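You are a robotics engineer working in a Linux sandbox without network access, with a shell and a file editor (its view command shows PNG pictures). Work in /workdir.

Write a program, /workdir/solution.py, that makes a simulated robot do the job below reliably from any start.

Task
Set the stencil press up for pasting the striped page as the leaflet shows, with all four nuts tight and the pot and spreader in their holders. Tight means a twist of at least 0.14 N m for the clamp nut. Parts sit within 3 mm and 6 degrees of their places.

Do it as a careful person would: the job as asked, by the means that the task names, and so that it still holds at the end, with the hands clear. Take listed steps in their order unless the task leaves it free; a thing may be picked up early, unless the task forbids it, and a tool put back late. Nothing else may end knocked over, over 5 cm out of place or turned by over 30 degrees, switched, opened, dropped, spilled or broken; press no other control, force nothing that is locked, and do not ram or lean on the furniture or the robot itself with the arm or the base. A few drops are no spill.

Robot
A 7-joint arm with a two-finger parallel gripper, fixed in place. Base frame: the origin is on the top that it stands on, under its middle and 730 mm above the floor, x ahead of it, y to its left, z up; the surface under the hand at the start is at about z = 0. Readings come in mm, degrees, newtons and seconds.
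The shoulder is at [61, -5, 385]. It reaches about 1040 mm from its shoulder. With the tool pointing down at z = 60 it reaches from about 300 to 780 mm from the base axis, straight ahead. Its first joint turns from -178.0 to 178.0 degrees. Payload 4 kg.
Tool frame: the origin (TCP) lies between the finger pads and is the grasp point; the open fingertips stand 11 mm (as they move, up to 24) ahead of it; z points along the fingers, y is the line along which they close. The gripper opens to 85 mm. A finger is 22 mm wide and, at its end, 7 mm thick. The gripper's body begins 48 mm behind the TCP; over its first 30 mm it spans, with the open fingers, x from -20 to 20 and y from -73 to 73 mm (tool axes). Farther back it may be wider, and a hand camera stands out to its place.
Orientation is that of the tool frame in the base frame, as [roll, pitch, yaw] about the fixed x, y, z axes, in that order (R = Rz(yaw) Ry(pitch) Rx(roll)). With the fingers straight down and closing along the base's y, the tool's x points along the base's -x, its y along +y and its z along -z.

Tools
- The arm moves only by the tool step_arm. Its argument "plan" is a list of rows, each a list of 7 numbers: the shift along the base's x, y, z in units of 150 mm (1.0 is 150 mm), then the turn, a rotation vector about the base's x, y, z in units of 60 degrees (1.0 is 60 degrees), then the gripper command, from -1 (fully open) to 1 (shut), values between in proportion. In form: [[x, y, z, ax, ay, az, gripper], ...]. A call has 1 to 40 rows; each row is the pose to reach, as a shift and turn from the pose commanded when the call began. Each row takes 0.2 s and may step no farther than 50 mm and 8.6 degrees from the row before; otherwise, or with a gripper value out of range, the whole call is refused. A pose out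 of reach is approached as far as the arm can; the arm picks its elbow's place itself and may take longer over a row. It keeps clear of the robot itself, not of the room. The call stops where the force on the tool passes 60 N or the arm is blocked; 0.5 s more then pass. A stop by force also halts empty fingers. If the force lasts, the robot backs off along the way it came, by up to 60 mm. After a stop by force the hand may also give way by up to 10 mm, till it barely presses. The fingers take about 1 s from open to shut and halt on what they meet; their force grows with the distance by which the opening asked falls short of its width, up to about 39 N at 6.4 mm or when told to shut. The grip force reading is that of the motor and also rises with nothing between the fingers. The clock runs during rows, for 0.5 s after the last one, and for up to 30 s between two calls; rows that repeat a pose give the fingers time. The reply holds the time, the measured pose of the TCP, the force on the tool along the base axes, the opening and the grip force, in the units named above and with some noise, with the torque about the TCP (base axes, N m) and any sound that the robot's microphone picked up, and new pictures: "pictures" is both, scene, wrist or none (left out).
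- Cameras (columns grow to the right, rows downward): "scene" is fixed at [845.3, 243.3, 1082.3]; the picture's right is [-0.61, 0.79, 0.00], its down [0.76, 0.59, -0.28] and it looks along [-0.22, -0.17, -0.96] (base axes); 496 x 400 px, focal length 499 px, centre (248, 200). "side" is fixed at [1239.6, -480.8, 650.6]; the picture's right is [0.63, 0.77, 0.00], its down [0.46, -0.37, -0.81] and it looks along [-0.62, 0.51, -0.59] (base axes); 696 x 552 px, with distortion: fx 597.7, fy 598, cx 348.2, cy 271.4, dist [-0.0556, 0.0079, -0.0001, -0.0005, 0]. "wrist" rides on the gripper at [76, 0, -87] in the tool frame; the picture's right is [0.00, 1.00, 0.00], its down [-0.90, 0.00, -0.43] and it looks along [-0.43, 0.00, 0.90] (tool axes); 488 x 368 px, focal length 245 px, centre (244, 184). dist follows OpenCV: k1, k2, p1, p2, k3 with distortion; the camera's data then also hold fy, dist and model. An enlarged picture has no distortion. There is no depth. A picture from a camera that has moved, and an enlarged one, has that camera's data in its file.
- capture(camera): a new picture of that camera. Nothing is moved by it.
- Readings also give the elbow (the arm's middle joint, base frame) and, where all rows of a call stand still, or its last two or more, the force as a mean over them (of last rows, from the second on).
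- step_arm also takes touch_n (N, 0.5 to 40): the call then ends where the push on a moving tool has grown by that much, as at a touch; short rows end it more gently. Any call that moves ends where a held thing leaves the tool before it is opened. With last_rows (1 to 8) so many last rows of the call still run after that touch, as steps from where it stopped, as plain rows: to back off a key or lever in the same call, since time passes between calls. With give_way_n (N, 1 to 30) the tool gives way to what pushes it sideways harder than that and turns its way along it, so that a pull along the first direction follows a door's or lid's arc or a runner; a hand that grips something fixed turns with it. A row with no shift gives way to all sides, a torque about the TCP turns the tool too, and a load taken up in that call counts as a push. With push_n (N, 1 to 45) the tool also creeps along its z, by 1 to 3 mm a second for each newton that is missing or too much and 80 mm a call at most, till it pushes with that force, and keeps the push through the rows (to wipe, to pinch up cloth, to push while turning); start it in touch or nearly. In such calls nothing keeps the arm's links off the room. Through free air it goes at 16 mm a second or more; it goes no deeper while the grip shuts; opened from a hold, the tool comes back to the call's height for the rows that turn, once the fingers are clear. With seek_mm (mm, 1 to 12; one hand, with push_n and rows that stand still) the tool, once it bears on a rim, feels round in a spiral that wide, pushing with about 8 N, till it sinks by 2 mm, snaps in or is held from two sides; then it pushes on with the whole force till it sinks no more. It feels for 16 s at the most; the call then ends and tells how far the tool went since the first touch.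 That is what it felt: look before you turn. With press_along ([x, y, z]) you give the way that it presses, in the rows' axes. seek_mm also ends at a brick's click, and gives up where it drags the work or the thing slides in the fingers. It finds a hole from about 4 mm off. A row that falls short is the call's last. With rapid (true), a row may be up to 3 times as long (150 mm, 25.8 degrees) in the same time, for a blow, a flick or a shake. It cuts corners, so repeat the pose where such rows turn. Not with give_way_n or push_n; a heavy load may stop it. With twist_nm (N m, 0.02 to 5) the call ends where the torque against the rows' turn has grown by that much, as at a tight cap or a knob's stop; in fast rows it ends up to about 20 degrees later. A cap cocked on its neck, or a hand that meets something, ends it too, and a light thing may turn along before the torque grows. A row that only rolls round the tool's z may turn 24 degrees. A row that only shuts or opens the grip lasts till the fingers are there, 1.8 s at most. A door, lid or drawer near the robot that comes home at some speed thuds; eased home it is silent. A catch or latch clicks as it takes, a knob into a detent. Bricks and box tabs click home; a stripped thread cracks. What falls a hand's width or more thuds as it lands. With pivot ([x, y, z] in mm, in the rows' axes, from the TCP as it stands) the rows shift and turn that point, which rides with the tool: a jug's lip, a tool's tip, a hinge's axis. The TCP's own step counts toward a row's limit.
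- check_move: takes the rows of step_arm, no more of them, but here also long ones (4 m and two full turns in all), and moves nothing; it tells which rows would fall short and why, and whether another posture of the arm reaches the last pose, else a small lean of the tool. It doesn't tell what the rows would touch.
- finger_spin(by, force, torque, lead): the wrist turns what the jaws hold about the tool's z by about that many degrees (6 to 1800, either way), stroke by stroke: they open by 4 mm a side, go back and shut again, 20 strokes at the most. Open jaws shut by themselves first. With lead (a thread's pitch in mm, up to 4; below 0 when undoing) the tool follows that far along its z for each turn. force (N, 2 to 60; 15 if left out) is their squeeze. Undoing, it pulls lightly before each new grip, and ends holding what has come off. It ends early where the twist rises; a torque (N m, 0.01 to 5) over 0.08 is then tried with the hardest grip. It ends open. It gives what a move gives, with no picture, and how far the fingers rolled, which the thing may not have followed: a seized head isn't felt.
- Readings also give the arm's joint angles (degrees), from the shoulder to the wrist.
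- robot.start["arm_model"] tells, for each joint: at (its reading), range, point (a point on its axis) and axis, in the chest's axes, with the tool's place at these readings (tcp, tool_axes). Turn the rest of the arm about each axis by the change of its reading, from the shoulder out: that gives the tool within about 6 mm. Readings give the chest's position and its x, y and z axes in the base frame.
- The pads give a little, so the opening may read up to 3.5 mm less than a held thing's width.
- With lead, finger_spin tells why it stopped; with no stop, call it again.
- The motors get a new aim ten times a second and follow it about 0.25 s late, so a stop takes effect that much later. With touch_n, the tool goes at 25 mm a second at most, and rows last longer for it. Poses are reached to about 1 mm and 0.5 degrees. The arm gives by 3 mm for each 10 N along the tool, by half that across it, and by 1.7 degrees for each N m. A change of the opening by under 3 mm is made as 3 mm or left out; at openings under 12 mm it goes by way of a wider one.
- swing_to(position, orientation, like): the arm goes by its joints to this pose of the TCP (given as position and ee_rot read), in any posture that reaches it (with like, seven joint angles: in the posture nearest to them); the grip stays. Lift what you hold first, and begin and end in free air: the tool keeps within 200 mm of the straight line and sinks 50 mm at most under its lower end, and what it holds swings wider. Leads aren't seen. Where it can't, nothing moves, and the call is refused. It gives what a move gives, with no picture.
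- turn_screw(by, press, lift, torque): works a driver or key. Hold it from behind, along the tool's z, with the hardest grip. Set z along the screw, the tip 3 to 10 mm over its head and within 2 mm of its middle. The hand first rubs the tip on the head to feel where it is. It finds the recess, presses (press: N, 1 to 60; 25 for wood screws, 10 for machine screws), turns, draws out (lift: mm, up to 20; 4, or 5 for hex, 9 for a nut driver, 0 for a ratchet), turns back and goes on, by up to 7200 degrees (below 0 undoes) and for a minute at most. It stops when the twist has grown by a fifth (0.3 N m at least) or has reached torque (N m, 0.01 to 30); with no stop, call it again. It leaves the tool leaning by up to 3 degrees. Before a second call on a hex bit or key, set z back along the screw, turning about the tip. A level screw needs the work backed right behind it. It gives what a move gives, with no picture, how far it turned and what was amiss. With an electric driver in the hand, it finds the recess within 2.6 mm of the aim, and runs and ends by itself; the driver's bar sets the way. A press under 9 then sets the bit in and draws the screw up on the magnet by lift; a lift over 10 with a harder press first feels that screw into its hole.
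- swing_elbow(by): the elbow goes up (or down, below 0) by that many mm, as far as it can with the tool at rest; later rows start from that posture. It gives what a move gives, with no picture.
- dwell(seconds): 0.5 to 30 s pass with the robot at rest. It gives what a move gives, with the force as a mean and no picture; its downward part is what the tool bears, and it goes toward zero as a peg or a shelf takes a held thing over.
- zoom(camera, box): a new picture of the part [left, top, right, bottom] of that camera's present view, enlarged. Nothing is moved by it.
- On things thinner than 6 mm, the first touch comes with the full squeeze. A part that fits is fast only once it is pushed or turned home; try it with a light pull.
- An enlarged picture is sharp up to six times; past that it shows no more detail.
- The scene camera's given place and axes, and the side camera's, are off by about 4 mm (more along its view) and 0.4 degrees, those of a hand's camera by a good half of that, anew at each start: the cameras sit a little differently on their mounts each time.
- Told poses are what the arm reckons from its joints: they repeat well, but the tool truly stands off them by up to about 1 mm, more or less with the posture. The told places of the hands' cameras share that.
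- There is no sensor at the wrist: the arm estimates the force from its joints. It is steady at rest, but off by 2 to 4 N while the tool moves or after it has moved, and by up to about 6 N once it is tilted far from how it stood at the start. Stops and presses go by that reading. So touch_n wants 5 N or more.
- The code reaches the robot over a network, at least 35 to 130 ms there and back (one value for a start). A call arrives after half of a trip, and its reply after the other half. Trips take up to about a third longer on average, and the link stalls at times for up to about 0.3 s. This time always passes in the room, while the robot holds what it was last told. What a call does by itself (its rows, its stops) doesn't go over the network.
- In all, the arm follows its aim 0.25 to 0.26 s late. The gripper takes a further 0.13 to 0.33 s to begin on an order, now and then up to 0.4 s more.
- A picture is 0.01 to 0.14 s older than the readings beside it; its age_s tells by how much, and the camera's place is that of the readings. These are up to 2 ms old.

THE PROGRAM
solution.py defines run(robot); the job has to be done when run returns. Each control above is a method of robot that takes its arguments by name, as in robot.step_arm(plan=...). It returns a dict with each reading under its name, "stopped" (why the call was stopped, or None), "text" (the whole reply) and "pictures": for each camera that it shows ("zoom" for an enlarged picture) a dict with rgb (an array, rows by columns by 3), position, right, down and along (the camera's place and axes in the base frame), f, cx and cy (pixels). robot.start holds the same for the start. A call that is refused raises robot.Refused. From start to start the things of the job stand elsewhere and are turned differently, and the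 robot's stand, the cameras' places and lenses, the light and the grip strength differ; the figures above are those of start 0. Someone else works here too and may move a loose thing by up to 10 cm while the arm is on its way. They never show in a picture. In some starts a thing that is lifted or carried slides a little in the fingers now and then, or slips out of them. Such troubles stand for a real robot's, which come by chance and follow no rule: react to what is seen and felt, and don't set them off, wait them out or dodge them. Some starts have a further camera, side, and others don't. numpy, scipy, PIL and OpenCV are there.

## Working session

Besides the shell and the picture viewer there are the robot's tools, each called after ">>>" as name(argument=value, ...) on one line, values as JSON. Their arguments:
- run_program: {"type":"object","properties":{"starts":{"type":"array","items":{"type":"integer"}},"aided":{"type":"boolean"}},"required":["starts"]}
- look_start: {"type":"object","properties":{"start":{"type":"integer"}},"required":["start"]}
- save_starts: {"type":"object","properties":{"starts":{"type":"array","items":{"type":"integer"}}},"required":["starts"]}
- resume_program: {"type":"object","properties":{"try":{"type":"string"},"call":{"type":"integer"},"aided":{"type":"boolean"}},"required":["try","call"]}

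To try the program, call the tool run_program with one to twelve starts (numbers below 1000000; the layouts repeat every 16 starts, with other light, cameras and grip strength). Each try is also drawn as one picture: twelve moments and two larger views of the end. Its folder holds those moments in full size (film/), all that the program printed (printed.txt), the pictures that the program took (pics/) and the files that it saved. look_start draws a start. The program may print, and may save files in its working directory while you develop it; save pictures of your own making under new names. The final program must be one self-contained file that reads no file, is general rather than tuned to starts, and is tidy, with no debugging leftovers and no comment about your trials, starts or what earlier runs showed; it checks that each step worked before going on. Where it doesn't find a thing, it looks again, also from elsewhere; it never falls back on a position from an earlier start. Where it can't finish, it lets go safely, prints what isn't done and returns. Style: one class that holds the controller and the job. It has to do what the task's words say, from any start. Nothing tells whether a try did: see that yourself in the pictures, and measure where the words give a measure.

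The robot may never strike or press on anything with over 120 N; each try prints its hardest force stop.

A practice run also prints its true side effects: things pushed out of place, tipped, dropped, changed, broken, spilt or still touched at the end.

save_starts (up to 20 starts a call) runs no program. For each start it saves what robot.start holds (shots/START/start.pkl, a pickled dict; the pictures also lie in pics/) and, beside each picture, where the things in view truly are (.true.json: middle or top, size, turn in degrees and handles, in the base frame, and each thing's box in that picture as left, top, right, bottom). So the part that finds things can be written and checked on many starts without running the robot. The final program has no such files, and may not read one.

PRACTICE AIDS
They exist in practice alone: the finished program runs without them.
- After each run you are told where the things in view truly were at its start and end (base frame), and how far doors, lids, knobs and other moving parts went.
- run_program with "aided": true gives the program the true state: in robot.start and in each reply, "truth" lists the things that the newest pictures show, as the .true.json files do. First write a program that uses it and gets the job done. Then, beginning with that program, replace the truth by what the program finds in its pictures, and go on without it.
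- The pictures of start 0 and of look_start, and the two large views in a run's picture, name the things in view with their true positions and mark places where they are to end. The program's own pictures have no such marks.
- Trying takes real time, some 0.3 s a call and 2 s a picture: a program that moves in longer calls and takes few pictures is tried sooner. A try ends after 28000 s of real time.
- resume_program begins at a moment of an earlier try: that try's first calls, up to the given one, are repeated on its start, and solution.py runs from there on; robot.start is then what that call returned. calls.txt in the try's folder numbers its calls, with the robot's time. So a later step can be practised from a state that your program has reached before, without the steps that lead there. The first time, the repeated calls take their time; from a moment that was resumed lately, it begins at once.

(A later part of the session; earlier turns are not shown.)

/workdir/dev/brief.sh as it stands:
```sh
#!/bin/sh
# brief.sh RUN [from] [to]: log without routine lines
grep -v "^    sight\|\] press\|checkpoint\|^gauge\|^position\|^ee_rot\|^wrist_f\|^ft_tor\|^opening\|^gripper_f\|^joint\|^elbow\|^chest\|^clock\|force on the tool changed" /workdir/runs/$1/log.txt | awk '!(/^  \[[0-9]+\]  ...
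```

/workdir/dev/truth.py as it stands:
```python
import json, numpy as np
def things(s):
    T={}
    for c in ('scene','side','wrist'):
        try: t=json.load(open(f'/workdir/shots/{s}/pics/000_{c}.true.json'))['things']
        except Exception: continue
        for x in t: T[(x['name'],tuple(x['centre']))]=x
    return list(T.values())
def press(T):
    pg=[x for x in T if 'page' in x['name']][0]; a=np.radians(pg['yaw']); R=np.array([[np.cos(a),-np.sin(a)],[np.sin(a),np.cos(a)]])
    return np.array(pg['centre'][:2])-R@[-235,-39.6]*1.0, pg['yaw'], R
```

>>> run_program(starts=[64,66,67,75,76,77,82,87])

```text
start 64: the program ran to its end; ended at 1251 s after 909 calls; force stops 0; side effects: none; picture: runs/028_start64/film.png
truly, at the start (base frame, mm): mounted striped page middle [770.0, -100.0, 15.0], turned 135.0 degrees; framed leaf stencil middle [308.0, 152.0, 16.0], turned 135.0 degrees; red register pin middle [493.0, -125.0, 19.0], turned -107.0 degrees; clamp bar middle [675.0, -194.0, 14.0], turned -135.0 degrees; red register pin middle [542.0, -159.0, 19.0], turned -9.0 degrees; clamp bar middle [778.0, -318.0, 14.0], turned 127.0 degrees; sealed paste pot middle [496.0, 339.0, 27.0], turned 77.0 degrees; pink paste spreader middle [394.0, 213.0, 21.0], turned -135.0 degrees; clamp nut middle [713.0, -293.0, 14.0], turned 14.0 degrees; clamp nut middle [620.0, -207.0, 14.0], turned 15.0 degrees; clamp nut middle [789.0, -222.0, 14.0], turned 173.0 degrees; clamp nut middle [875.0, -197.0, 14.0], turned 92.0 degrees; stencil press middle [576.0, 39.0, 28.0], turned 135.0 degrees; pink project board middle [562.0, 25.0, 10.0], turned 135.0 degrees
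truly, at the end (base frame, mm): mounted striped page middle [601.0, 13.0, 26.0], turned 135.0 degrees; framed leaf stencil middle [613.0, 26.0, 30.0], turned 135.0 degrees; red register pin middle [576.0, -71.0, 23.0], turned 156.0 degrees; clamp bar middle [667.0, -27.0, 31.0], turned -45.0 degrees; red register pin middle [516.0, -12.0, 23.0], turned -5.0 degrees; clamp bar middle [560.0, 80.0, 31.0], turned 135.0 degrees; sealed paste pot middle [480.0, 79.0, 33.0], turned 76.0 degrees; pink paste spreader middle [547.0, 145.0, 63.0], turned 135.0 degrees; clamp nut middle [697.0, 2.0, 49.0], turned 7.0 degrees; clamp nut middle [638.0, -57.0, 49.0], turned -20.0 degrees; clamp nut middle [590.0, 110.0, 49.0], turned -122.0 degrees; clamp nut middle [531.0, 50.0, 49.0], turned 98.0 degrees; stencil press middle [577.0, 38.0, 28.0], turned 135.0 degrees; pink project board middle [562.0, 25.0, 10.0], turned 135.0 degrees; press leaflet middle [355.0, -225.0, 133.0], turned 128.0 degrees
FAILS []
END t 1251.0 {'ANEW': 13, 'slipped': 8, 'leant': 0, 'REFUSED': 0, 'LANDED': 0, 'SWING STOP': 0, 'NOT ARR': 0, 'fell short': 0, 'MOVED': 0, 'gripped': 23, 'sought': 0, 'Stopped': 0, 'Not done': 0} real 1284 views 370 done 12

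start 66: the program ran to its end; ended at 2213 s after 1961 calls; force stops 0; side effects: none; picture: runs/028_start66/film.png
truly, at the start (base frame, mm): mounted striped page middle [395.0, -204.0, 15.0], turned 45.0 degrees; framed leaf stencil middle [647.0, 258.0, 16.0], turned 45.0 degrees; red register pin middle [515.0, 203.0, 19.0], turned -110.0 degrees; clamp bar middle [191.0, -246.0, 10.0], turned 45.0 degrees; red register pin middle [442.0, 79.0, 19.0], turned 137.0 degrees; clamp bar middle [262.0, -71.0, 14.0], turned 135.0 degrees; sealed paste pot middle [745.0, 76.0, 30.0], turned -21.0 degrees; pink paste spreader middle [708.0, 172.0, 21.0], turned 135.0 degrees; clamp nut middle [303.0, -99.0, 14.0], turned -113.0 degrees; clamp nut middle [306.0, -325.0, 14.0], turned 86.0 degrees; clamp nut middle [317.0, 16.0, 14.0], turned 151.0 degrees; clamp nut middle [198.0, -168.0, 14.0], turned -22.0 degrees; shut purple tin middle [85.0, -269.0, 11.0], turned 57.0 degrees; shut orange tin middle [0.0, -272.0, 11.0], turned 25.0 degrees
truly, at the end (base frame, mm): mounted striped page middle [509.0, -35.0, 26.0], turned 45.0 degrees; framed leaf stencil middle [523.0, -48.0, 30.0], turned 45.0 degrees; red register pin middle [484.0, 50.0, 23.0], turned -107.0 degrees; clamp bar middle [577.0, 5.0, 31.0], turned 45.0 degrees; red register pin middle [425.0, -10.0, 23.0], turned -77.0 degrees; clamp bar middle [470.0, -102.0, 31.0], turned -135.0 degrees; sealed paste pot middle [674.0, 122.0, 37.0], turned -107.0 degrees; pink paste spreader middle [642.0, 19.0, 63.0], turned -135.0 degrees; clamp nut middle [606.0, -24.0, 49.0], turned -120.0 degrees; clamp nut middle [439.0, -72.0, 49.0], turned 88.0 degrees; clamp nut middle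 [498.0, -132.0, 49.0], turned -110.0 degrees; clamp nut middle [546.0, 35.0, 49.0], turned 7.0 degrees; stencil press middle [534.0, -11.0, 28.0], turned 45.0 degrees; pink project board middle [520.0, 4.0, 10.0], turned 45.0 degrees; press leaflet middle [288.0, 229.0, 133.0], turned 40.0 degrees
FAILS ['pot']
END t 2212.8 {'ANEW': 18, 'slipped': 8, 'leant': 0, 'REFUSED': 0, 'LANDED': 0, 'SWING STOP': 0, 'NOT ARR': 0, 'fell short': 0, 'MOVED': 0, 'gripped': 24, 'sought': 1, 'Stopped': 0, 'Not done': 1} real 2364 views 1141 done 11

start 67: the program ran to its end; ended at 1654 s after 1195 calls; force stops 0; side effects: sp pot on the floor; picture: runs/028_start67/film.png
truly, at the start (base frame, mm): mounted striped page middle [524.0, 135.0, 15.0], turned 90.0 degrees; framed leaf stencil middle [375.0, 640.0, 16.0], turned 90.0 degrees; red register pin middle [483.0, 529.0, 19.0], turned 174.0 degrees; clamp bar middle [620.0, 4.0, 14.0], turned 155.0 degrees; red register pin middle [319.0, 124.0, 19.0], turned 1.0 degrees; clamp bar middle [296.0, 77.0, 13.0], turned 93.0 degrees; sealed paste pot middle [569.0, 699.0, 30.0], turned 148.0 degrees; pink paste spreader middle [479.0, 622.0, 21.0], turned 180.0 degrees; clamp nut middle [367.0, -12.0, 14.0], turned 167.0 degrees; clamp nut middle [516.0, 49.0, 14.0], turned 158.0 degrees; clamp nut middle [321.0, 182.0, 14.0], turned 118.0 degrees; clamp nut middle [427.0, 36.0, 14.0], turned 173.0 degrees; shut purple tin middle [350.0, -130.0, 11.0], turned 102.0 degrees; shut orange tin middle [292.0, -192.0, 11.0], turned 70.0 degrees; shut green tin middle [243.0, -125.0, 11.0], turned 95.0 degrees
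truly, at the end (base frame, mm): mounted striped page middle [485.0, 335.0, 26.0], turned 90.0 degrees; framed leaf stencil middle [503.0, 335.0, 30.0], turned 90.0 degrees; red register pin middle [407.0, 293.0, 23.0], turned 145.0 degrees; clamp bar middle [502.0, 258.0, 31.0], turned 90.0 degrees; red register pin middle [407.0, 377.0, 23.0], turned 31.0 degrees; clamp bar middle [503.0, 411.0, 31.0], turned 90.0 degrees; sealed paste pot middle [821.0, 673.0, -708.0], turned 145.0 degrees; pink paste spreader middle [540.0, 467.0, 63.0], turned 90.0 degrees; clamp nut middle [545.0, 259.0, 49.0], turned 177.0 degrees; clamp nut middle [461.0, 411.0, 49.0], turned 154.0 degrees; clamp nut middle [461.0, 259.0, 49.0], turned -113.0 degrees; clamp nut middle [545.0, 411.0, 49.0], turned -160.0 degrees; stencil press middle [485.0, 370.0, 28.0], turned 90.0 degrees; pink project board middle [465.0, 370.0, 10.0], turned 90.0 degrees; press leaflet middle [157.0, 412.0, 133.0], turned 83.0 degrees
FAILS ['pot']
END t 1654.2 {'ANEW': 13, 'slipped': 8, 'leant': 0, 'REFUSED': 0, 'LANDED': 0, 'SWING STOP': 0, 'NOT ARR': 0, 'fell short': 0, 'MOVED': 0, 'gripped': 24, 'sought': 1, 'Stopped': 0, 'Not done': 1} real 1822 views 500 done 11

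start 75: the program ran to its end; ended at 1531 s after 1167 calls; force stops 0; side effects: sp spreader on the floor; picture: runs/028_start75/film.png
truly, at the start (base frame, mm): mounted striped page middle [424.0, 135.0, 15.0], turned 90.0 degrees; framed leaf stencil middle [275.0, 640.0, 16.0], turned 90.0 degrees; red register pin middle [253.0, 441.0, 19.0], turned 137.0 degrees; clamp bar middle [290.0, 135.0, 14.0], turned 180.0 degrees; red register pin middle [359.0, 529.0, 19.0], turned -133.0 degrees; clamp bar middle [228.0, 57.0, 14.0], turned 163.0 degrees; sealed paste pot middle [515.0, 661.0, 30.0], turned -165.0 degrees; pink paste spreader middle [379.0, 622.0, 21.0], turned 180.0 degrees; clamp nut middle [288.0, -44.0, 10.0], turned -1.0 degrees; clamp nut middle [436.0, -7.0, 14.0], turned -120.0 degrees; clamp nut middle [212.0, 211.0, 14.0], turned 114.0 degrees; clamp nut middle [540.0, 96.0, 6.0], turned 2.0 degrees
truly, at the end (base frame, mm): mounted striped page middle [384.0, 335.0, 26.0], turned 90.0 degrees; framed leaf stencil middle [404.0, 334.0, 30.0], turned 90.0 degrees; red register pin middle [307.0, 293.0, 23.0], turned 97.0 degrees; clamp bar middle [404.0, 259.0, 31.0], turned -90.0 degrees; red register pin middle [307.0, 377.0, 23.0], turned -136.0 degrees; clamp bar middle [404.0, 411.0, 31.0], turned 90.0 degrees; sealed paste pot middle [447.0, 562.0, 34.0], turned -82.0 degrees; pink paste spreader middle [1011.0, 114.0, -724.0], turned -98.0 degrees; clamp nut middle [445.0, 259.0, 49.0], turned 158.0 degrees; clamp nut middle [361.0, 259.0, 49.0], turned -96.0 degrees; clamp nut middle [445.0, 411.0, 49.0], turned 97.0 degrees; clamp nut middle [361.0, 411.0, 49.0], turned 23.0 degrees; stencil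 press middle [385.0, 370.0, 28.0], turned 90.0 degrees; pink project board middle [365.0, 370.0, 10.0], turned 90.0 degrees; press leaflet middle [45.0, 449.0, 133.0], turned 81.0 degrees
FAILS ['pot', 'spreader']
END t 1530.7 {'ANEW': 15, 'slipped': 8, 'leant': 0, 'REFUSED': 2, 'LANDED': 0, 'SWING STOP': 0, 'NOT ARR': 0, 'fell short': 0, 'MOVED': 0, 'gripped': 23, 'sought': 1, 'Stopped': 0, 'Not done': 1} real 1720 views 560 done 10

start 76: the program ran to its end; ended at 1553 s after 941 calls; force stops 0; side effects: none; picture: runs/028_start76/film.png
truly, at the start (base frame, mm): mounted striped page middle [395.0, -204.0, 15.0], turned 45.0 degrees; framed leaf stencil middle [647.0, 258.0, 16.0], turned 45.0 degrees; red register pin middle [578.0, 166.0, 19.0], turned 91.0 degrees; clamp bar middle [301.0, -110.0, 14.0], turned 135.0 degrees; red register pin middle [356.0, 74.0, 11.0], turned -131.0 degrees; clamp bar middle [225.0, -64.0, 14.0], turned 66.0 degrees; sealed paste pot middle [780.0, 18.0, 27.0], turned -61.0 degrees; pink paste spreader middle [708.0, 172.0, 21.0], turned 135.0 degrees; clamp nut middle [357.0, -367.0, 14.0], turned -3.0 degrees; clamp nut middle [220.0, -176.0, 14.0], turned 12.0 degrees; clamp nut middle [201.0, -265.0, 6.0], turned -4.0 degrees; clamp nut middle [159.0, -116.0, 6.0], turned 23.0 degrees; stencil press middle [534.0, -11.0, 28.0], turned 45.0 degrees; pink project board middle [520.0, 4.0, 10.0], turned 45.0 degrees
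truly, at the end (base frame, mm): mounted striped page middle [508.0, -34.0, 26.0], turned 45.0 degrees; framed leaf stencil middle [522.0, -48.0, 30.0], turned 45.0 degrees; red register pin middle [483.0, 50.0, 23.0], turned 97.0 degrees; clamp bar middle [468.0, -102.0, 31.0], turned -135.0 degrees; red register pin middle [424.0, -10.0, 23.0], turned -175.0 degrees; clamp bar middle [575.0, 5.0, 31.0], turned 45.0 degrees; sealed paste pot middle [711.0, 99.0, 34.0], turned 93.0 degrees; pink paste spreader middle [642.0, 20.0, 63.0], turned -135.0 degrees; clamp nut middle [546.0, 36.0, 49.0], turned 5.0 degrees; clamp nut middle [438.0, -71.0, 49.0], turned -173.0 degrees; clamp nut middle [498.0, -131.0, 49.0], turned 55.0 degrees; clamp nut middle [605.0, -23.0, 49.0], turned -22.0 degrees; stencil press middle [534.0, -10.0, 28.0], turned 45.0 degrees; pink project board middle [520.0, 4.0, 10.0], turned 45.0 degrees; press leaflet middle [364.0, 258.0, 133.0], turned 45.0 degrees
FAILS ['pot']
END t 1553.1 {'ANEW': 11, 'slipped': 9, 'leant': 0, 'REFUSED': 0, 'LANDED': 0, 'SWING STOP': 1, 'NOT ARR': 1, 'fell short': 0, 'MOVED': 0, 'gripped': 27, 'sought': 0, 'Stopped': 0, 'Not done': 1} real 1623 views 261 done 11

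start 77: the program ran to its end; ended at 1105 s after 978 calls; force stops 0; side effects: sp spreader on the floor; picture: runs/028_start77/film.png
truly, at the start (base frame, mm): mounted striped page middle [699.0, -100.0, 15.0], turned 135.0 degrees; framed leaf stencil middle [237.0, 152.0, 16.0], turned 135.0 degrees; red register pin middle [503.0, -148.0, 19.0], turned 92.0 degrees; clamp bar middle [605.0, -194.0, 14.0], turned -135.0 degrees; red register pin middle [345.0, -62.0, 11.0], turned 22.0 degrees; clamp bar middle [625.0, -348.0, 11.0], turned -143.0 degrees; sealed paste pot middle [363.0, 286.0, 30.0], turned -109.0 degrees; pink paste spreader middle [323.0, 213.0, 21.0], turned -135.0 degrees; clamp nut middle [684.0, -328.0, 14.0], turned 136.0 degrees; clamp nut middle [643.0, -284.0, 14.0], turned 21.0 degrees; clamp nut middle [473.0, -182.0, 14.0], turned -58.0 degrees; clamp nut middle [595.0, -238.0, 14.0], turned 137.0 degrees; press leaflet middle [293.0, -245.0, 133.0], turned 134.0 degrees; stencil press middle [506.0, 39.0, 28.0], turned 135.0 degrees; pink project board middle [491.0, 25.0, 10.0], turned 135.0 degrees
truly, at the end (base frame, mm): mounted striped page middle [530.0, 14.0, 26.0], turned 135.0 degrees; framed leaf stencil middle [543.0, 27.0, 30.0], turned 135.0 degrees; red register pin middle [505.0, -70.0, 23.0], turned 52.0 degrees; clamp bar middle [626.0, -53.0, 14.0], turned 132.0 degrees; red register pin middle [446.0, -11.0, 23.0], turned 20.0 degrees; clamp bar middle [597.0, -27.0, 31.0], turned -45.0 degrees; sealed paste pot middle [409.0, 79.0, 33.0], turned -108.0 degrees; pink paste spreader middle [388.0, 636.0, -724.0], turned 53.0 degrees; clamp nut middle [627.0, 3.0, 49.0],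 turned 158.0 degrees; clamp nut middle [460.0, 51.0, 49.0], turned 37.0 degrees; clamp nut middle [519.0, 111.0, 49.0], turned -51.0 degrees; clamp nut middle [567.0, -56.0, 49.0], turned 114.0 degrees; stencil press middle [506.0, 39.0, 28.0], turned 135.0 degrees; pink project board middle [491.0, 25.0, 10.0], turned 135.0 degrees; press leaflet middle [293.0, -245.0, 133.0], turned 134.0 degrees
FAILS ['bar', 'spreader']
END t 1105.0 {'ANEW': 10, 'slipped': 8, 'leant': 0, 'REFUSED': 0, 'LANDED': 2, 'SWING STOP': 0, 'NOT ARR': 0, 'fell short': 0, 'MOVED': 0, 'gripped': 18, 'sought': 1, 'Stopped': 0, 'Not done': 1} real 1227 views 512 done 10

start 82: the program ran to its end; ended at 1597 s after 1303 calls; force stops 0; side effects: none; picture: runs/028_start82/film.png
truly, at the start (base frame, mm): mounted striped page middle [395.0, -204.0, 15.0], turned 45.0 degrees; framed leaf stencil middle [647.0, 258.0, 16.0], turned 45.0 degrees; red register pin middle [515.0, 203.0, 19.0], turned -110.0 degrees; clamp bar middle [191.0, -246.0, 10.0], turned 45.0 degrees; red register pin middle [442.0, 79.0, 19.0], turned 137.0 degrees; clamp bar middle [262.0, -71.0, 14.0], turned 135.0 degrees; sealed paste pot middle [745.0, 76.0, 30.0], turned -21.0 degrees; pink paste spreader middle [708.0, 172.0, 21.0], turned 135.0 degrees; clamp nut middle [303.0, -99.0, 14.0], turned -113.0 degrees; clamp nut middle [306.0, -325.0, 14.0], turned 86.0 degrees; clamp nut middle [317.0, 16.0, 14.0], turned 151.0 degrees; clamp nut middle [198.0, -168.0, 14.0], turned -22.0 degrees; stencil press middle [534.0, -11.0, 28.0], turned 45.0 degrees; pink project board middle [520.0, 4.0, 10.0], turned 45.0 degrees
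truly, at the end (base frame, mm): mounted striped page middle [509.0, -35.0, 26.0], turned 45.0 degrees; framed leaf stencil middle [522.0, -48.0, 30.0], turned 45.0 degrees; red register pin middle [484.0, 49.0, 23.0], turned -112.0 degrees; clamp bar middle [576.0, 6.0, 31.0], turned 44.0 degrees; red register pin middle [424.0, -10.0, 23.0], turned -161.0 degrees; clamp bar middle [468.0, -102.0, 31.0], turned -135.0 degrees; sealed paste pot middle [574.0, 86.0, 33.0], turned -9.0 degrees; pink paste spreader middle [644.0, -35.0, 31.0], turned -1.0 degrees; clamp nut middle [606.0, -25.0, 49.0], turned 110.0 degrees; clamp nut middle [498.0, -132.0, 49.0], turned 100.0 degrees; clamp nut middle [439.0, -73.0, 49.0], turned -99.0 degrees; clamp nut middle [546.0, 35.0, 49.0], turned 8.0 degrees; stencil press middle [534.0, -11.0, 28.0], turned 45.0 degrees; pink project board middle [520.0, 4.0, 10.0], turned 45.0 degrees; press leaflet middle [288.0, 229.0, 133.0], turned 40.0 degrees
FAILS ['spreader']
END t 1597.4 {'ANEW': 11, 'slipped': 8, 'leant': 0, 'REFUSED': 0, 'LANDED': 1, 'SWING STOP': 0, 'NOT ARR': 0, 'fell short': 0, 'MOVED': 0, 'gripped': 27, 'sought': 0, 'Stopped': 0, 'Not done': 1} real 1806 views 597 done 11

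start 87: the program ran to its end; ended at 1237 s after 826 calls; force stops 0; side effects: sp nut0 on the floor; picture: runs/028_start87/film.png
truly, at the start (base frame, mm): mounted striped page middle [325.0, -275.0, 15.0], turned 45.0 degrees; framed leaf stencil middle [576.0, 187.0, 16.0], turned 45.0 degrees; red register pin middle [419.0, 87.0, 19.0], turned 77.0 degrees; clamp bar middle [255.0, -433.0, 14.0], turned -124.0 degrees; red register pin middle [395.0, 115.0, 11.0], turned -68.0 degrees; clamp bar middle [191.0, -141.0, 14.0], turned 135.0 degrees; sealed paste pot middle [712.0, 45.0, 30.0], turned 149.0 degrees; pink paste spreader middle [637.0, 101.0, 21.0], turned 135.0 degrees; clamp nut middle [168.0, -237.0, 14.0], turned 136.0 degrees; clamp nut middle [141.0, -284.0, 14.0], turned 162.0 degrees; clamp nut middle [281.0, -57.0, 14.0], turned -141.0 degrees; clamp nut middle [93.0, -247.0, 14.0], turned 14.0 degrees; shut purple tin middle [14.0, -339.0, 11.0], turned 57.0 degrees; shut orange tin middle [-71.0, -342.0, 11.0], turned 25.0 degrees
truly, at the end (base frame, mm): mounted striped page middle [438.0, -105.0, 26.0], turned 45.0 degrees; framed leaf stencil middle [451.0, -119.0, 30.0], turned 45.0 degrees; red register pin middle [353.0, -81.0, 23.0], turned 149.0 degrees; clamp bar middle [505.0, -65.0, 31.0], turned -135.0 degrees; red register pin middle [413.0, -21.0, 23.0], turned -99.0 degrees; clamp bar middle [397.0, -172.0, 31.0], turned -135.0 degrees; sealed paste pot middle [503.0, 16.0, 33.0], turned 171.0 degrees; pink paste spreader middle [571.0, -51.0, 63.0], turned -135.0 degrees; clamp nut middle [1706.0, -605.0, -724.0], turned 111.0 degrees; clamp nut middle [475.0, -35.0, 49.0], turned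 -178.0 degrees; clamp nut middle [368.0, -143.0, 49.0], turned -113.0 degrees; clamp nut middle [535.0, -95.0, 49.0], turned 44.0 degrees; stencil press middle [463.0, -81.0, 28.0], turned 45.0 degrees; pink project board middle [449.0, -67.0, 10.0], turned 45.0 degrees; press leaflet middle [281.0, 216.0, 133.0], turned 41.0 degrees
FAILS ['nut']
END t 1236.6 {'ANEW': 12, 'slipped': 8, 'leant': 0, 'REFUSED': 0, 'LANDED': 0, 'SWING STOP': 0, 'NOT ARR': 0, 'fell short': 0, 'MOVED': 0, 'gripped': 22, 'sought': 0, 'Stopped': 0, 'Not done': 1} real 1211 views 269 done 11
```

```bash
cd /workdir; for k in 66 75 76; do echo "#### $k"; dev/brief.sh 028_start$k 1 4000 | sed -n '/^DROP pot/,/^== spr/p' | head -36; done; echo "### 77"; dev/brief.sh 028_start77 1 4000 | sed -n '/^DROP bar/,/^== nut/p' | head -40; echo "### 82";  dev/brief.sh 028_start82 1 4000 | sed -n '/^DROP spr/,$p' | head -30
```

```text
#### 66
DROP pot [132.24 12.01 123.94] z[-0.05 0.04 1. ] yaw -46.6 t 881.2
The pot slipped out of the fingers.
 ANEW t 885.3
 [287] spreader 0.52 [263.89 -1.29 25.62] z[ 0.98 0.09 -0.16] yaw 96.2
 [295] spreader 0.81 [255.12 3.55 20.48] z[ 0.97 -0.01 0.22] yaw 83.2
 ANEW t 950.1
 ANEW t 1015.9
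FAILED pot no pot was found
== spreader [ 97. -55.] t=1064.0
#### 75
DROP pot [196.9 -25.05 125.94] z[-0.06 -0. 1. ] yaw 3.7 t 907.4
The pot slipped out of the fingers.
 ANEW t 911.5
 [167] spreader 0.82 [242.24 12.68 19.19] z[ 0.86 -0.47 0.2 ] yaw 61.7
 ANEW t 979.2
 ANEW t 1038.7
FAILED pot no pot was found
== spreader [ 97. -55.] t=1078.8
#### 76
DROP pot [170.53 -20.18 126.49] z[-0.02 -0.12 0.99] yaw -7.5 t 1142.0
 !! heard: thud t 1143.2
The pot slipped out of the fingers.
 ANEW t 1146.3
 [193] spreader 0.93 [240.04 6.28 20.67] z[ 1. -0. -0.] yaw 90.0
 ANEW t 1213.3
 ANEW t 1282.6
FAILED pot no pot was found
== spreader [ 97. -55.] t=1333.8
### 77
DROP bar [-124.67 -22.41 88.69] z[0.03 0.02 1. ] yaw 175.3 t 341.8
The bar slipped out of the fingers.
 ANEW t 345.9
 [80] bar 0.94 [-150.58 -20.09 13.98] z[-0. 0. 1.] yaw 176.9
 [81] bar 0.92 [-150.38 -19.83 13.98] z[-0. 0. 1.] yaw 176.9
MOVE bar t=354.0 cost 1.6 stage False from tilt 17 post [-40. 71. 58. -20. 47. -20.] to tilt 0 post [-3. 57. 87. 0. 36. 48.] grip [ 0. 0. 22.02]
 [82] bar 0.94 [-357.35 190.03 11.03] z[0. 0.31 0.95] yaw 81.7
MOVE bar t=362.5 cost 2.3 stage False from tilt 18 post [-41. 71. 57. -21. 48. -21.] to tilt 0 post [-3. 57. 87. 0. 36. 48.] grip [ 0. 0. 23.02]
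 [83] bar 0.91 [-357.3 190.24 11.17] z[-0.01 0.29 0.96] yaw 82.0
 gripped t=370.0 op 20.0 gf 29.7 
 [84] bar 0.92 [-110.99 -17.89 69.36] z[0. 0. 1.] yaw -179.8 inhand d [ 0.12 -0.08 0.08] [-0.01 0. -0.16]
 [85] bar 0.92 [-110.68 -17.75 56.38] z[0. 0. 1.] yaw -179.8 inhand d [-0.01 0.02 0.03] [ 0.03 0.01 -0.03]
 lined up t=381.6 op 20.0 gf 30.3 off [ 0.37 0.57 22.99]
 lowered t=386.6 op 20.0 gf 30.0 off [ 0.17 0.07 -0.41]
 [86] bar 0.92 [-111.23 -17.87 29.97] z[-0. 0. 1.] yaw 180.0
== bar [ 41. -18.] t=389.5
 [87] bar 0.92 [-150.43 -20.25 13.98] z[-0. 0. 1.] yaw 176.9
 [88] bar 0.93 [-150.51 -20.28 13.98] z[-0. 0. 1.] yaw 176.9
 [89] bar 0.93 [-150.51 -20.29 13.98] z[-0. 0. 1.] yaw 176.9
 [90] bar 0.93 [-150.52 -20.27 13.98] z[-0. 0. 1.] yaw 176.9
 [91] bar 0.93 [-150.52 -20.27 13.98] z[-0. 0. 1.] yaw 176.9
 [92] bar 0.93 [-150.46 -20.33 13.98] z[-0. 0. 1.] yaw 176.9
 [93] bar 0.92 [-150.52 -20.29 13.98] z[-0. 0. 1.] yaw 176.9
 [94] bar 0.92 [-150.5 -20.29 13.98] z[-0. 0. 1.] yaw 176.9
 [95] bar 0.93 [-150.52 -20.29 13.98] z[-0. 0. 1.] yaw 176.9
 [96] bar 0.93 [-150.47 -20.34 13.98] z[-0. 0. 1.] yaw 176.9
 [97] bar 0.93 [-150.54 -20.3 13.98] z[-0. 0. 1.] yaw 176.9
 [98] bar 0.93 [-150.52 -20.28 13.98] z[-0. 0. 1.] yaw 176.9
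 [99] bar 0.93 [-150.54 -20.29 13.98] z[-0. 0. 1.] yaw 176.9
 [100] bar 0.93 [-150.53 -20.29 13.98] z[-0. 0. 1.] yaw 176.9
 [101] bar 0.93 [-150.51 -20.3 13.98] z[-0. 0. 1.] yaw 176.9
 [102] bar 0.93 [-150.52 -20.29 13.98] z[-0. 0. 1.] yaw 176.9
FAILED bar the bar could not be placed
== nut [-111. 24.] t=424.0
### 82
DROP spreader [ 98.66 -53.68 106.39] z[-0.01 -0. 1. ] yaw -0.0 t 1248.5
The spreader slipped out of the fingers.
 ANEW t 1252.1
 [212] spreader 0.52 [19.91 83.1 28.67] z[-0. -0.99 -0.12] yaw -1.7
 [263] spreader 0.60 [139.4 -73.16 22.68] z[0. 1. 0.] yaw 180.0
 pinched t=1361.1 op 0.0 gf 34.5 
 pinched t=1370.5 op 0.0 gf 34.8 
 ANEW t 1373.5
 [398] spreader 0.60 [139.23 -73.24 22.68] z[0. 1. 0.] yaw 179.9
 [429] spreader 0.57 [ 353.01 -248.85 8.41] z[ 0. 1. -0.01] yaw 179.7
 [449] spreader 0.53 [-64.95 93.62 27.7 ] z[-1. -0. 0.] yaw -89.9
 [450] spreader 0.51 [-66.29 49.89 28.2 ] z[-1. -0. 0.] yaw -89.8
 pinched t=1484.2 op 0.0 gf 34.7 
 pinched t=1493.4 op 0.0 gf 34.9 
 ANEW t 1496.5
 [532] spreader 0.60 [139.36 -73.26 22.68] z[0. 1. 0.] yaw 180.0
 [563] spreader 0.55 [ 354.5 -248.94 7.36] z[-0. 1. 0.] yaw -179.8
 [580] spreader 0.52 [-64.96 93.64 27.7 ] z[-1. -0. 0.] yaw -89.9
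FAILED spreader no spreader was found
Not done: placing the spreader.
```

```bash
cd /workdir && for k in 66 75 76; do sed -n '/^DROP pot/,/^== spr/p' runs/028_start$k/log.txt | grep "pot" | head -12| cut -c1-120; sed -n '/^DROP pot/,/^== spr/p' runs/028_start$k/log.txt | grep -m1 "^  \[" ; done; sed -n '/^DROP spr/,$p' runs/028_start82/log.txt | head -20 | cut -c1-120
```

```text
DROP pot [132.24  12.01 123.94] z[-0.05  0.04  1.  ] yaw -46.6 t 881.2
The pot slipped out of the fingers.
    sight pot 0.68 [167.33 307.  ]
    sight pot 0.66 [-117.67  -17.  ]
    sight pot 0.63 [-21.67 -17.  ]
    sight pot 0.60 [119.33 274.  ]
    sight pot 0.60 [155.33 163.  ]
    sight pot 0.60 [-120.67   19.  ]
    sight pot 0.59 [134.33 223.  ]
    sight pot 0.59 [-81.67   7.  ]
    sight pot 0.76 [-19.   7.]
    sight pot 0.69 [269. 307.]
  [286] spreader 0.18 [250.03  15.14  13.66] z[ 0.98 -0.22 -0.  ] yaw 77.3
DROP pot [196.9  -25.05 125.94] z[-0.06 -0.    1.  ] yaw 3.7 t 907.4
The pot slipped out of the fingers.
    sight pot 0.74 [  -3.59 -200.  ]
    sight pot 0.73 [  56.41 -191.  ]
    sight pot 0.69 [ -6.59 118.  ]
    sight pot 0.68 [ 116.41 -158.  ]
    sight pot 0.68 [ 35.41 247.  ]
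    sight pot 0.67 [ -3.59 250.  ]
    sight pot 0.65 [-12.59 -92.  ]
    sight pot 0.63 [-12.59  10.  ]
    sight pot 0.84 [ -13. -197.]
    sight pot 0.73 [-16. 307.]
  [166] spreader 0.16 [137.86  48.37  13.61] z[-0.07  1.   -0.  ] yaw -176.2
DROP pot [170.53 -20.18 126.49] z[-0.02 -0.12  0.99] yaw -7.5 t 1142.0
The pot slipped out of the fingers.
    sight pot 0.70 [ -78.44 -194.  ]
    sight pot 0.69 [ 80.56 289.  ]
    sight pot 0.66 [ 20.56 193.  ]
    sight pot 0.65 [ 47.56 298.  ]
    sight pot 0.64 [ -63.44 -131.  ]
    sight pot 0.61 [  50.56 -116.  ]
    sight pot 0.61 [119.56 124.  ]
    sight pot 0.60 [  -3.44 -125.  ]
    sight pot 0.72 [ -19. -185.]
    sight pot 0.69 [ 44. 262.]
  [193] spreader 0.93 [240.04   6.28  20.67] z[ 1. -0. -0.] yaw 90.0
DROP spreader [ 98.66 -53.68 106.39] z[-0.01 -0.    1.  ] yaw -0.0 t 1248.5
The spreader slipped out of the fingers.
  ANEW t 1252.1
    sight spreader 1.00 [  70.05 -117.5 ]
    sight spreader 0.97 [ -69.45 -135.5 ]
    sight spreader 0.96 [137.55  41.5 ]
    sight spreader 0.96 [137.55 -14.  ]
    sight spreader 0.94 [-151.95 -107.  ]
    sight spreader 0.93 [  -9.45 -111.5 ]
    sight spreader 0.92 [139.05 -50.  ]
    sight spreader 0.92 [ -94.95 -110.  ]
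  [191] spreader 0.02 [  60.17 -120.68   13.69] z[ 0.75  0.66 -0.  ] yaw 131.6
  [192] spreader 0.16 [ -67.6  -140.23   13.69] z[-0.98 -0.19  0.  ] yaw -78.8
  [193] spreader 0.20 [133.45  35.36  27.48] z[-0.21  0.98  0.  ] yaw -167.8
  [194] spreader 0.19 [134.2  -15.49  27.69] z[-0.24 -0.97 -0.01] yaw -13.7
  [195] spreader 0.08 [ -12.87 -103.77   13.69] z[ 0.99 -0.17 -0.  ] yaw 80.1
  [196] spreader 0.16 [136.14 -47.87  27.9 ] z[-0.23  0.97  0.04] yaw -166.9
  [197] spreader 0.18 [ -95.49 -102.92   22.7 ] z[ 0.99  0.11 -0.  ] yaw 96.3
    sight spreader 0.99 [140.   59.5]
    sight spreader 0.97 [144.5 -36.5]
```

```bash
cd /workdir && python3 dev/harness.py 028_start66 285,294 2 480 raw && cp tmp/v.png tmp/v1.png; python3 dev/harness.py 028_start75 165,168 2 480 raw && cp tmp/v.png tmp/v2.png; python3 dev/harness.py 028_start76 192,194 2 480 raw && cp tmp/v.png tmp/v3.png;  python3 dev/harness.py 028_start82 190,198 2 480 raw && python3 -c "
import cv2,numpy as np
r=lambda n:cv2.imread(f'tmp/v{n}.png')
cv2.imwrite('tmp/va.png',np.vstack([np.hstack([r(1),r(2)]),np.hstack([r(3),r('')])]))"
```

```text
(no output)
```

View /workdir/tmp/va.png

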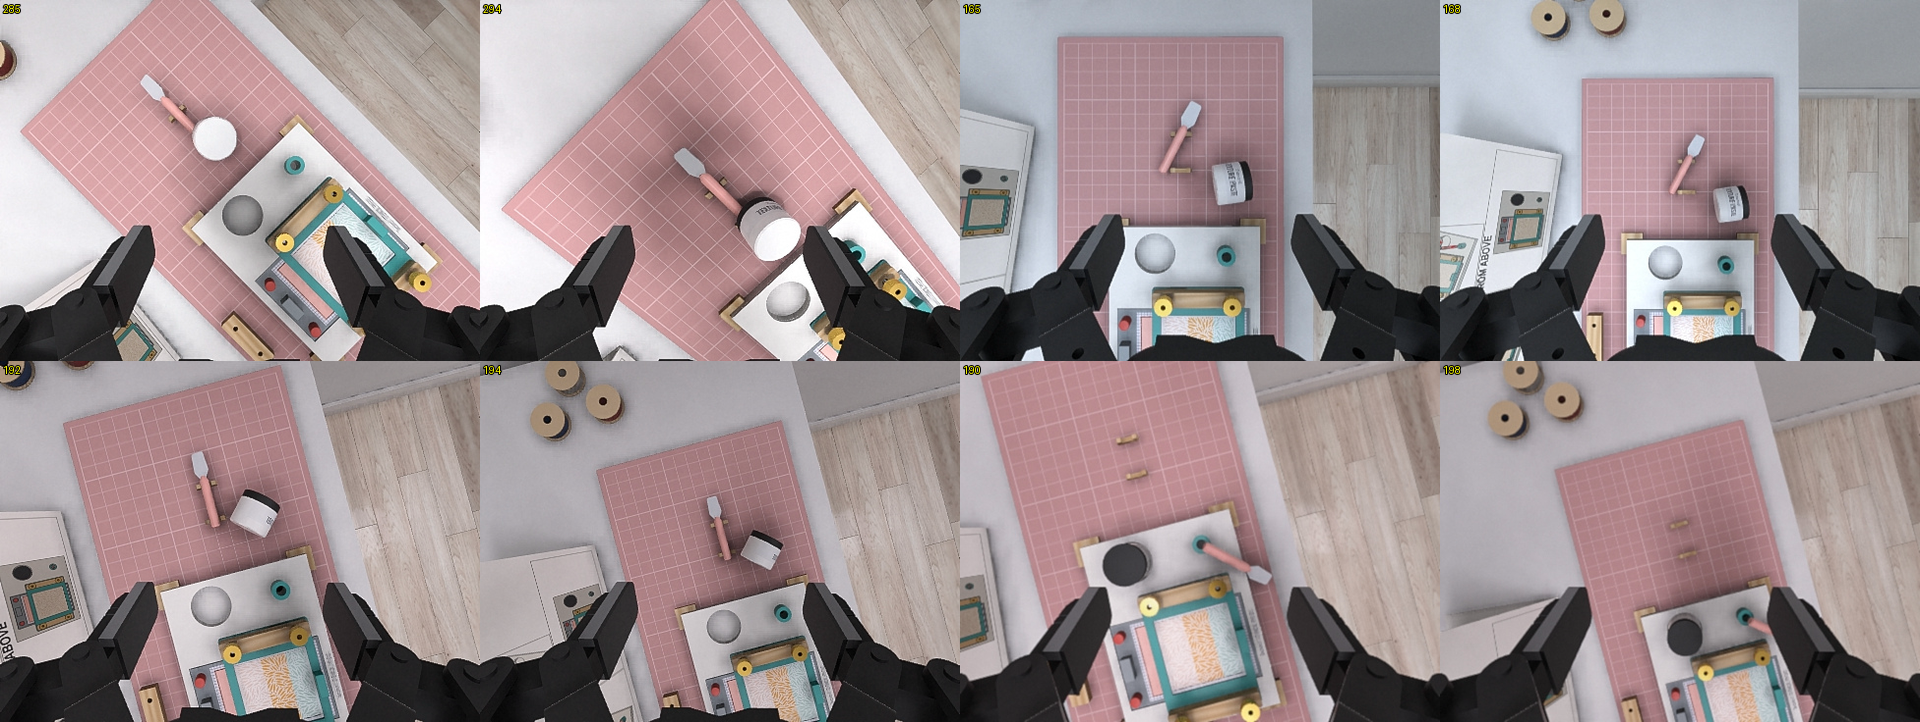

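```bash
cd /workdir && for d in runs/02[0-5]_*; do n=$(grep -c "slipped" $d/log.txt 2>/dev/null); g=$(grep -c "gripped" $d/log.txt 2>/dev/null); echo -n "$(basename $d):$n/$g "; done; echo; for d in runs/02[0-5]_*; do [ -f $d/log.txt ] && dev/brief.sh $(basename $d) 1 5000 | grep -B2 -A3 "slipped" | grep -v "^MOVE" | cut -c1-130 | tr '\n' '|' | sed 's/|--|/\n/g'; [ -f $d/log.txt ] && grep -q slipped $d/log.txt && echo; done | cut -c1-420
```

```text
020_start17:0/13 020_start18:0/13 020_start19:2/12 020_start21:0/16 020_start25:0/14 020_start26:0/13 020_start27:0/13 020_start28:1/14 021_start19:0/14 021_start38:0/15 021_start39:0/13 021_start45:0/13 022_start0:/ 023_start16:0/13 023_start20:0/13 023_start22:0/15 023_start30:0/12 023_start31:0/13 023_start33:0/12 023_start34:0/13 023_start41:0/5 024_start34:1/9 025_start48:1/16 025_start50:2/15 025_start51:0/13 025_start53:0/14 025_start54:2/18 025_start55:0/13 025_start56:0/13 025_start57:0/13 025_start58:1/15 025_start59:1/14 025_start60:1/14 025_start61:0/12 
 gripped t=209.2 op 22.0 gf 25.8 | STOP stopped in row 4: the held thing left the tool; the commanded pose is now the measured one [-0.5, -1.2, 0.4] [-125.67 57.98 |The nut slipped out of the fingers.| ANEW t 214.1| [65] nut 0.79 [-175.49 86.44 14.41] z[ 0.03 -0.02 -1. ] yaw 179.2
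 !! heard: thud t 460.9| STOP stopped in row 5: the held thing left the tool; the commanded pose is now the measured one [-0.2, 0.5, 0.5] [-90.25 -8.53 23|The nut slipped out of the fingers.| ANEW t 466.0| [126] nut 0.92 [-337.05 78.08 13.85] z[0. 0. 1.] yaw 2.5|
 gripped t=164.1 op 30.0 gf 20.4 | STOP stopped in row 4: the held thing left the tool; the commanded pose is now the measured one [-0.3, 0.2, -0.2] [270.7 53.03 91|The stencil slipped out of the fingers.| ANEW t 167.4| [90] stencil 0.98 [271.35 101.89 7.93] z[0. 0. 1.] yaw 0.4| [92] spreader 0.91 [240.17 4.38 20.63] z[ 1. -0. -0.] yaw 89.9|
 gripped t=534.8 op 20.8 gf 22.6 | STOP stopped in row 6: the held thing left the tool; the commanded pose is now the measured one [-0.8, 0.9, -0.5] [-464.39 66.87 |The bar slipped out of the fingers.| ANEW t 538.6| [55] bar 0.94 [-468.06 88.15 5.97] z[-0. 0. 1.] yaw 89.4|
 SWING STOP the held thing left the tool; the commanded pose is now the measured one [0.3, 0.3, 0.8] [ -6. 46.9 0.9 101.3 -1.4 31.| NOT ARRIVED [ -6. 46.9 0.9 101.3 -1.4 31.7 -22.8] want [ -1. 46. 0. 105. 0. 30. -29.] [ 7. 78.01 96.78] z[-0. 0. -1.] yaw -165.0|The pin slipped out of the fingers.| ANEW t 134.5| [54] pin 0.67 [-35.91 111.46 13.97] z[-0. -0. -1.] yaw -179.4| [56] pin 0.64 [-35.62 111.32 13.97] z[-0. -0.
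 gripped t=156.4 op 12.0 gf 34.4 | STOP stopped in row 4: the held thing left the tool; the commanded pose is now the measured one [0.3, 0.0, 1.2] [269.84 53.12 82.|The stencil slipped out of the fingers.| ANEW t 160.1| [49] stencil 0.98 [269.23 107.62 7.99] z[-0. 0. 1.] yaw 0.2| [50] spreader 0.91 [239.61 5.94 20.69] z[ 1. -0. 0.] yaw 89.9
 gripped t=1041.3 op 21.6 gf 34.8 | STOP stopped in row 5: the held thing left the tool; the commanded pose is now the measured one [2.3, -0.3, 3.1] [-348. 127.42 84|The nut slipped out of the fingers.| ANEW t 1044.8| [107] nut 0.92 [-348.18 125.99 13.98] z[-0. 0. 1.] yaw 0.0|
 gripped t=99.4 op 30.0 gf 38.1 | STOP stopped in row 5: the held thing left the tool; the commanded pose is now the measured one [-0.5, -0.4, 0.1] [-213.05 18.95 |The page slipped out of the fingers.| ANEW t 103.2| [51] page 0.93 [-211.65 -56.02 7.76] z[ 0. -0. 1.] yaw 1.5| [52] bar 0.71 [-235.09 94.39 13.8 ] z[ 0. -0. 1.] yaw 89.9
 SWING STOP the held thing left the tool; the commanded pose is now the measured one [-2.2, -1.1, 0.1] [-14.8 47.7 -1. 101.7 10.1 | NOT ARRIVED [-14.8 47.7 -1. 101.7 10.1 6.5 -2.9] want [-10. 55. 0. 90. -3. 65. -3.] [-7.6 69.55 98.44] z[ 0.43 0.25 -0.87] yaw -1|The pin slipped out of the fingers.| ANEW t 395.9| [90] pin 0.76 [-207.81 5.3 14.77] z[-0.77 -0.63 -0. ] yaw 129.1|
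 SWING STOP the held thing left the tool; the commanded pose is now the measured one [0.7, 1.7, -0.1] [53.6 71.4 -0.8 38.5 6.8 36.| NOT ARRIVED [ 46.4 49.3 -0.4 108. 45. -9.4 -32.8] want [ 47. 49. 0. 108. 46. -9. -35.] [ 87.63 45.4 102.14] z[ 0.43 -0.25 -0.87] |The pot slipped out of the fingers.| ANEW t 1522.3| [182] pot 0.94 [ 331.35 -104.93 30. ] z[-0. -0. 1.] yaw 2.3|
 [37] page 0.91 [-35.5 1.72 63.98] z[-0.01 -0. 1. ] yaw -0.5 inhand d [-0.03 0.05 -0.11] [0.23 0.35 0.29]| STOP stopped in row 9: the held thing left the tool; the commanded pose is now the measured one [-0.2, 0.0, 0.2] [-35.26 78.21 57|The page slipped out of the fingers.| STOP stopped in row 1: the held thing left the tool; the commanded pose is now the measured one [-1.1, -0.8, -0.8] [-35.16 78.31 | ANEW t 71.8| [
 SWING STOP the held thing left the tool; the commanded pose is now the measured one [-0.3, -0.2, 0.1] [ 2.3 42.1 -0.7 117.1 1.6 2| NOT ARRIVED [ 2.3 42.1 -0.7 117.1 1.6 20.6 40.8] want [ 3. 42. 0. 117. -0. 21. 42.] [-35. 78. 93.98] z[-0. -0. -1.] yaw 0.0|The page slipped out of the fingers.| ANEW t 97.5| [39] page 0.96 [-34.34 -1.21 18.99] z[0. 0. 1.] yaw 0.1| [40] page 0.93 [-34.59 -0.49 19.7 ] z[-0. 0.03 1. ] yaw 
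```

```bash
cd /workdir && grep -h "^DROP" runs/028_start67/log.txt | grep pot; grep -h "^DROP spr" runs/028_start7[57]/log.txt;  grep -h "^DROP nut" runs/028_start87/log.txt; echo; grep -h "^DROP spr" runs/02[68]*/log.txt; grep -h "^DROP pot" runs/02[68]*/log.txt; grep -h "^MOVE spr" runs/028_start77/log.txt | cut -c1-220; sed -n 1,60p dev/sim.py
```

```text
DROP pot [ 188.73 -144.28  106.59] z[0.07 0.29 0.96] yaw -34.7 t 849.7
DROP spreader [ -74.8  -155.3   126.71] z[-0.15  0.78  0.61] yaw -121.4 t 1161.5
DROP spreader [ 399.47 -281.74  142.57] z[-0.16  0.77  0.62] yaw 170.4 t 736.3
DROP nut [-99.01  53.98  88.41] z[-0.02  0.07  1.  ] yaw -68.3 t 467.4
DROP nut [-94.14 -81.49  92.57] z[-0.    0.08  1.  ] yaw -96.6 t 536.6

DROP spreader [102.87 -61.19 113.33] z[-0.01  0.03  1.  ] yaw -179.9 t 718.0
DROP spreader [ 186.69 -165.2   160.79] z[-0.1   0.41  0.9 ] yaw 179.8 t 1476.6
DROP spreader [ 385.74 -274.42  142.16] z[-0.18  0.74  0.64] yaw 171.8 t 1975.7
DROP spreader [195.6  -99.17 154.61] z[ 0.55 -0.17  0.82] yaw -141.0 t 752.1
DROP spreader [434.77  75.41 136.  ] z[ 0.07 -0.29  0.96] yaw -126.1 t 1666.8
DROP spreader [136.09  42.7  129.99] z[-0.9   0.12  0.42] yaw -86.4 t 1118.5
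DROP spreader [ -74.8  -155.3   126.71] z[-0.15  0.78  0.61] yaw -121.4 t 1161.5
DROP spreader [116.61  37.12 156.59] z[-0.91  0.3   0.28] yaw -105.5 t 1413.8
DROP spreader [ 399.47 -281.74  142.57] z[-0.16  0.77  0.62] yaw 170.4 t 736.3
DROP spreader [ 98.66 -53.68 106.39] z[-0.01 -0.    1.  ] yaw -0.0 t 1248.5
DROP spreader [ 251.61 -160.29  169.82] z[-0.48  0.71  0.51] yaw -151.1 t 1011.2
DROP pot [169.16 -32.61 117.17] z[-0.02 -0.03  1.  ] yaw -110.2 t 588.7
DROP pot [147.84 -54.28  83.89] z[0.01 0.   1.  ] yaw -119.5 t 1389.6
DROP pot [157.05 -17.02  85.38] z[-0.  0.  1.] yaw -104.8 t 1887.6
DROP pot [ 98.2    2.37 112.18] z[0.03 0.04 1.  ] yaw -133.5 t 683.8
DROP pot [132.24  12.01 123.94] z[-0.05  0.04  1.  ] yaw -46.6 t 881.2
DROP pot [ 188.73 -144.28  106.59] z[0.07 0.29 0.96] yaw -34.7 t 849.7
DROP pot [196.9  -25.05 125.94] z[-0.06 -0.    1.  ] yaw 3.7 t 907.4
DROP pot [170.53 -20.18 126.49] z[-0.02 -0.12  0.99] yaw -7.5 t 1142.0
DROP pot [148.17  -8.44  86.28] z[-0.  0.  1.] yaw -111.4 t 640.2
DROP pot [188.24 -46.32 128.29] z[-0.06  0.04  1.  ] yaw -49.9 t 1137.8
DROP pot [153.32  -6.98 118.27] z[-0.06  0.05  1.  ] yaw -51.4 t 798.8
MOVE spreader t=702.3 cost 6.8 stage False  from tilt 45 post [  74.   64.  115.   39.   23. -119.] to tilt 45 post [28. 77. 50. 20. 94. 25.] grip [ 1.41 -0.   22.51]
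MOVE spreader t=717.6 cost 6.9 stage False  from tilt 45 post [  74.   64.  115.   39.   23. -119.] to tilt 45 post [28. 77. 50. 20. 94. 25.] grip [ 1.41 -0.   22.51]
import sys; sys.path.insert(0,'/workdir/dev')
from harness import *
from truth import things, press as tpress
KIND={'page':'page','stencil':'stencil','pin':'pin','bar':'bar','nut':'nut','pot':'pot','spreader':'spreader'}
def world(k):
    J=Dev(Fake(k)); T=things(k); p,yaw,R=tpress(T); J.press=shift(*p,0)@turn(Z,yaw); 
    lf=[x for x in T if 'leaflet' in x['name']]
    J.leaflet=J.press@shift(0,232,0)
    if lf:
        a=lf[0]['yaw']; J.leaflet=shift(*lf[0]['centre'][:2],0)@turn(Z,a)@shift(0,-58,0)
    for x in T:
        w=x['name'].split()[-1]
        if w in KIND and x['name']!='stencil press':
            c=np.array(x['centre']); Q=shift(*c[:2],0)@turn(Z,x['yaw'])
            if w=='spreader': Q=J.press@shift(240,6,21)@turn(Y,90)@turn(Z,90)
            else:
                Q=Q@RESTS[w][0]; Q[2,3]+=max(x['foot_top_z'][0],0)
            J.parts.append(Record(kind=w,pose=Q,failures=0))
    J.angles=np.array([0,30,0,90,0,60,0.]); J.tool=J.chain(J.angles).tool; return J
def advance(J,kind,nth=0):
    n=0
    for s in J.steps:
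        if s.kind==kind:
            if n==nth: return s
            n+=1
        L=J.loose(s.kind)
        if not L: L=[Record(kind=s.kind,failures=0)]; J.parts+=L
        s.part=L[0]; s.part.pose=J.press@s.place
def chain(J,part,step,n=4,verbose=False):
    out=[]
    for k in range(n):
        m=J.plan(part,step)
        if m is None: return out+['NONE']
        if verbose: J.dev_move(part,m)
        out.append(f"{'S' if m.staging else 'G'}{m.cost:.0f}({angle_between(m.start[:3,2],-Z):.0f}>{angle_between(m.end[:3,2],-Z):.0f},d{m.drop:.1f}{',skew' if m.gape>m.opening else ''})")
        if not m.staging: return out
        part.pose=m.target
    return out+['LOOP']
```

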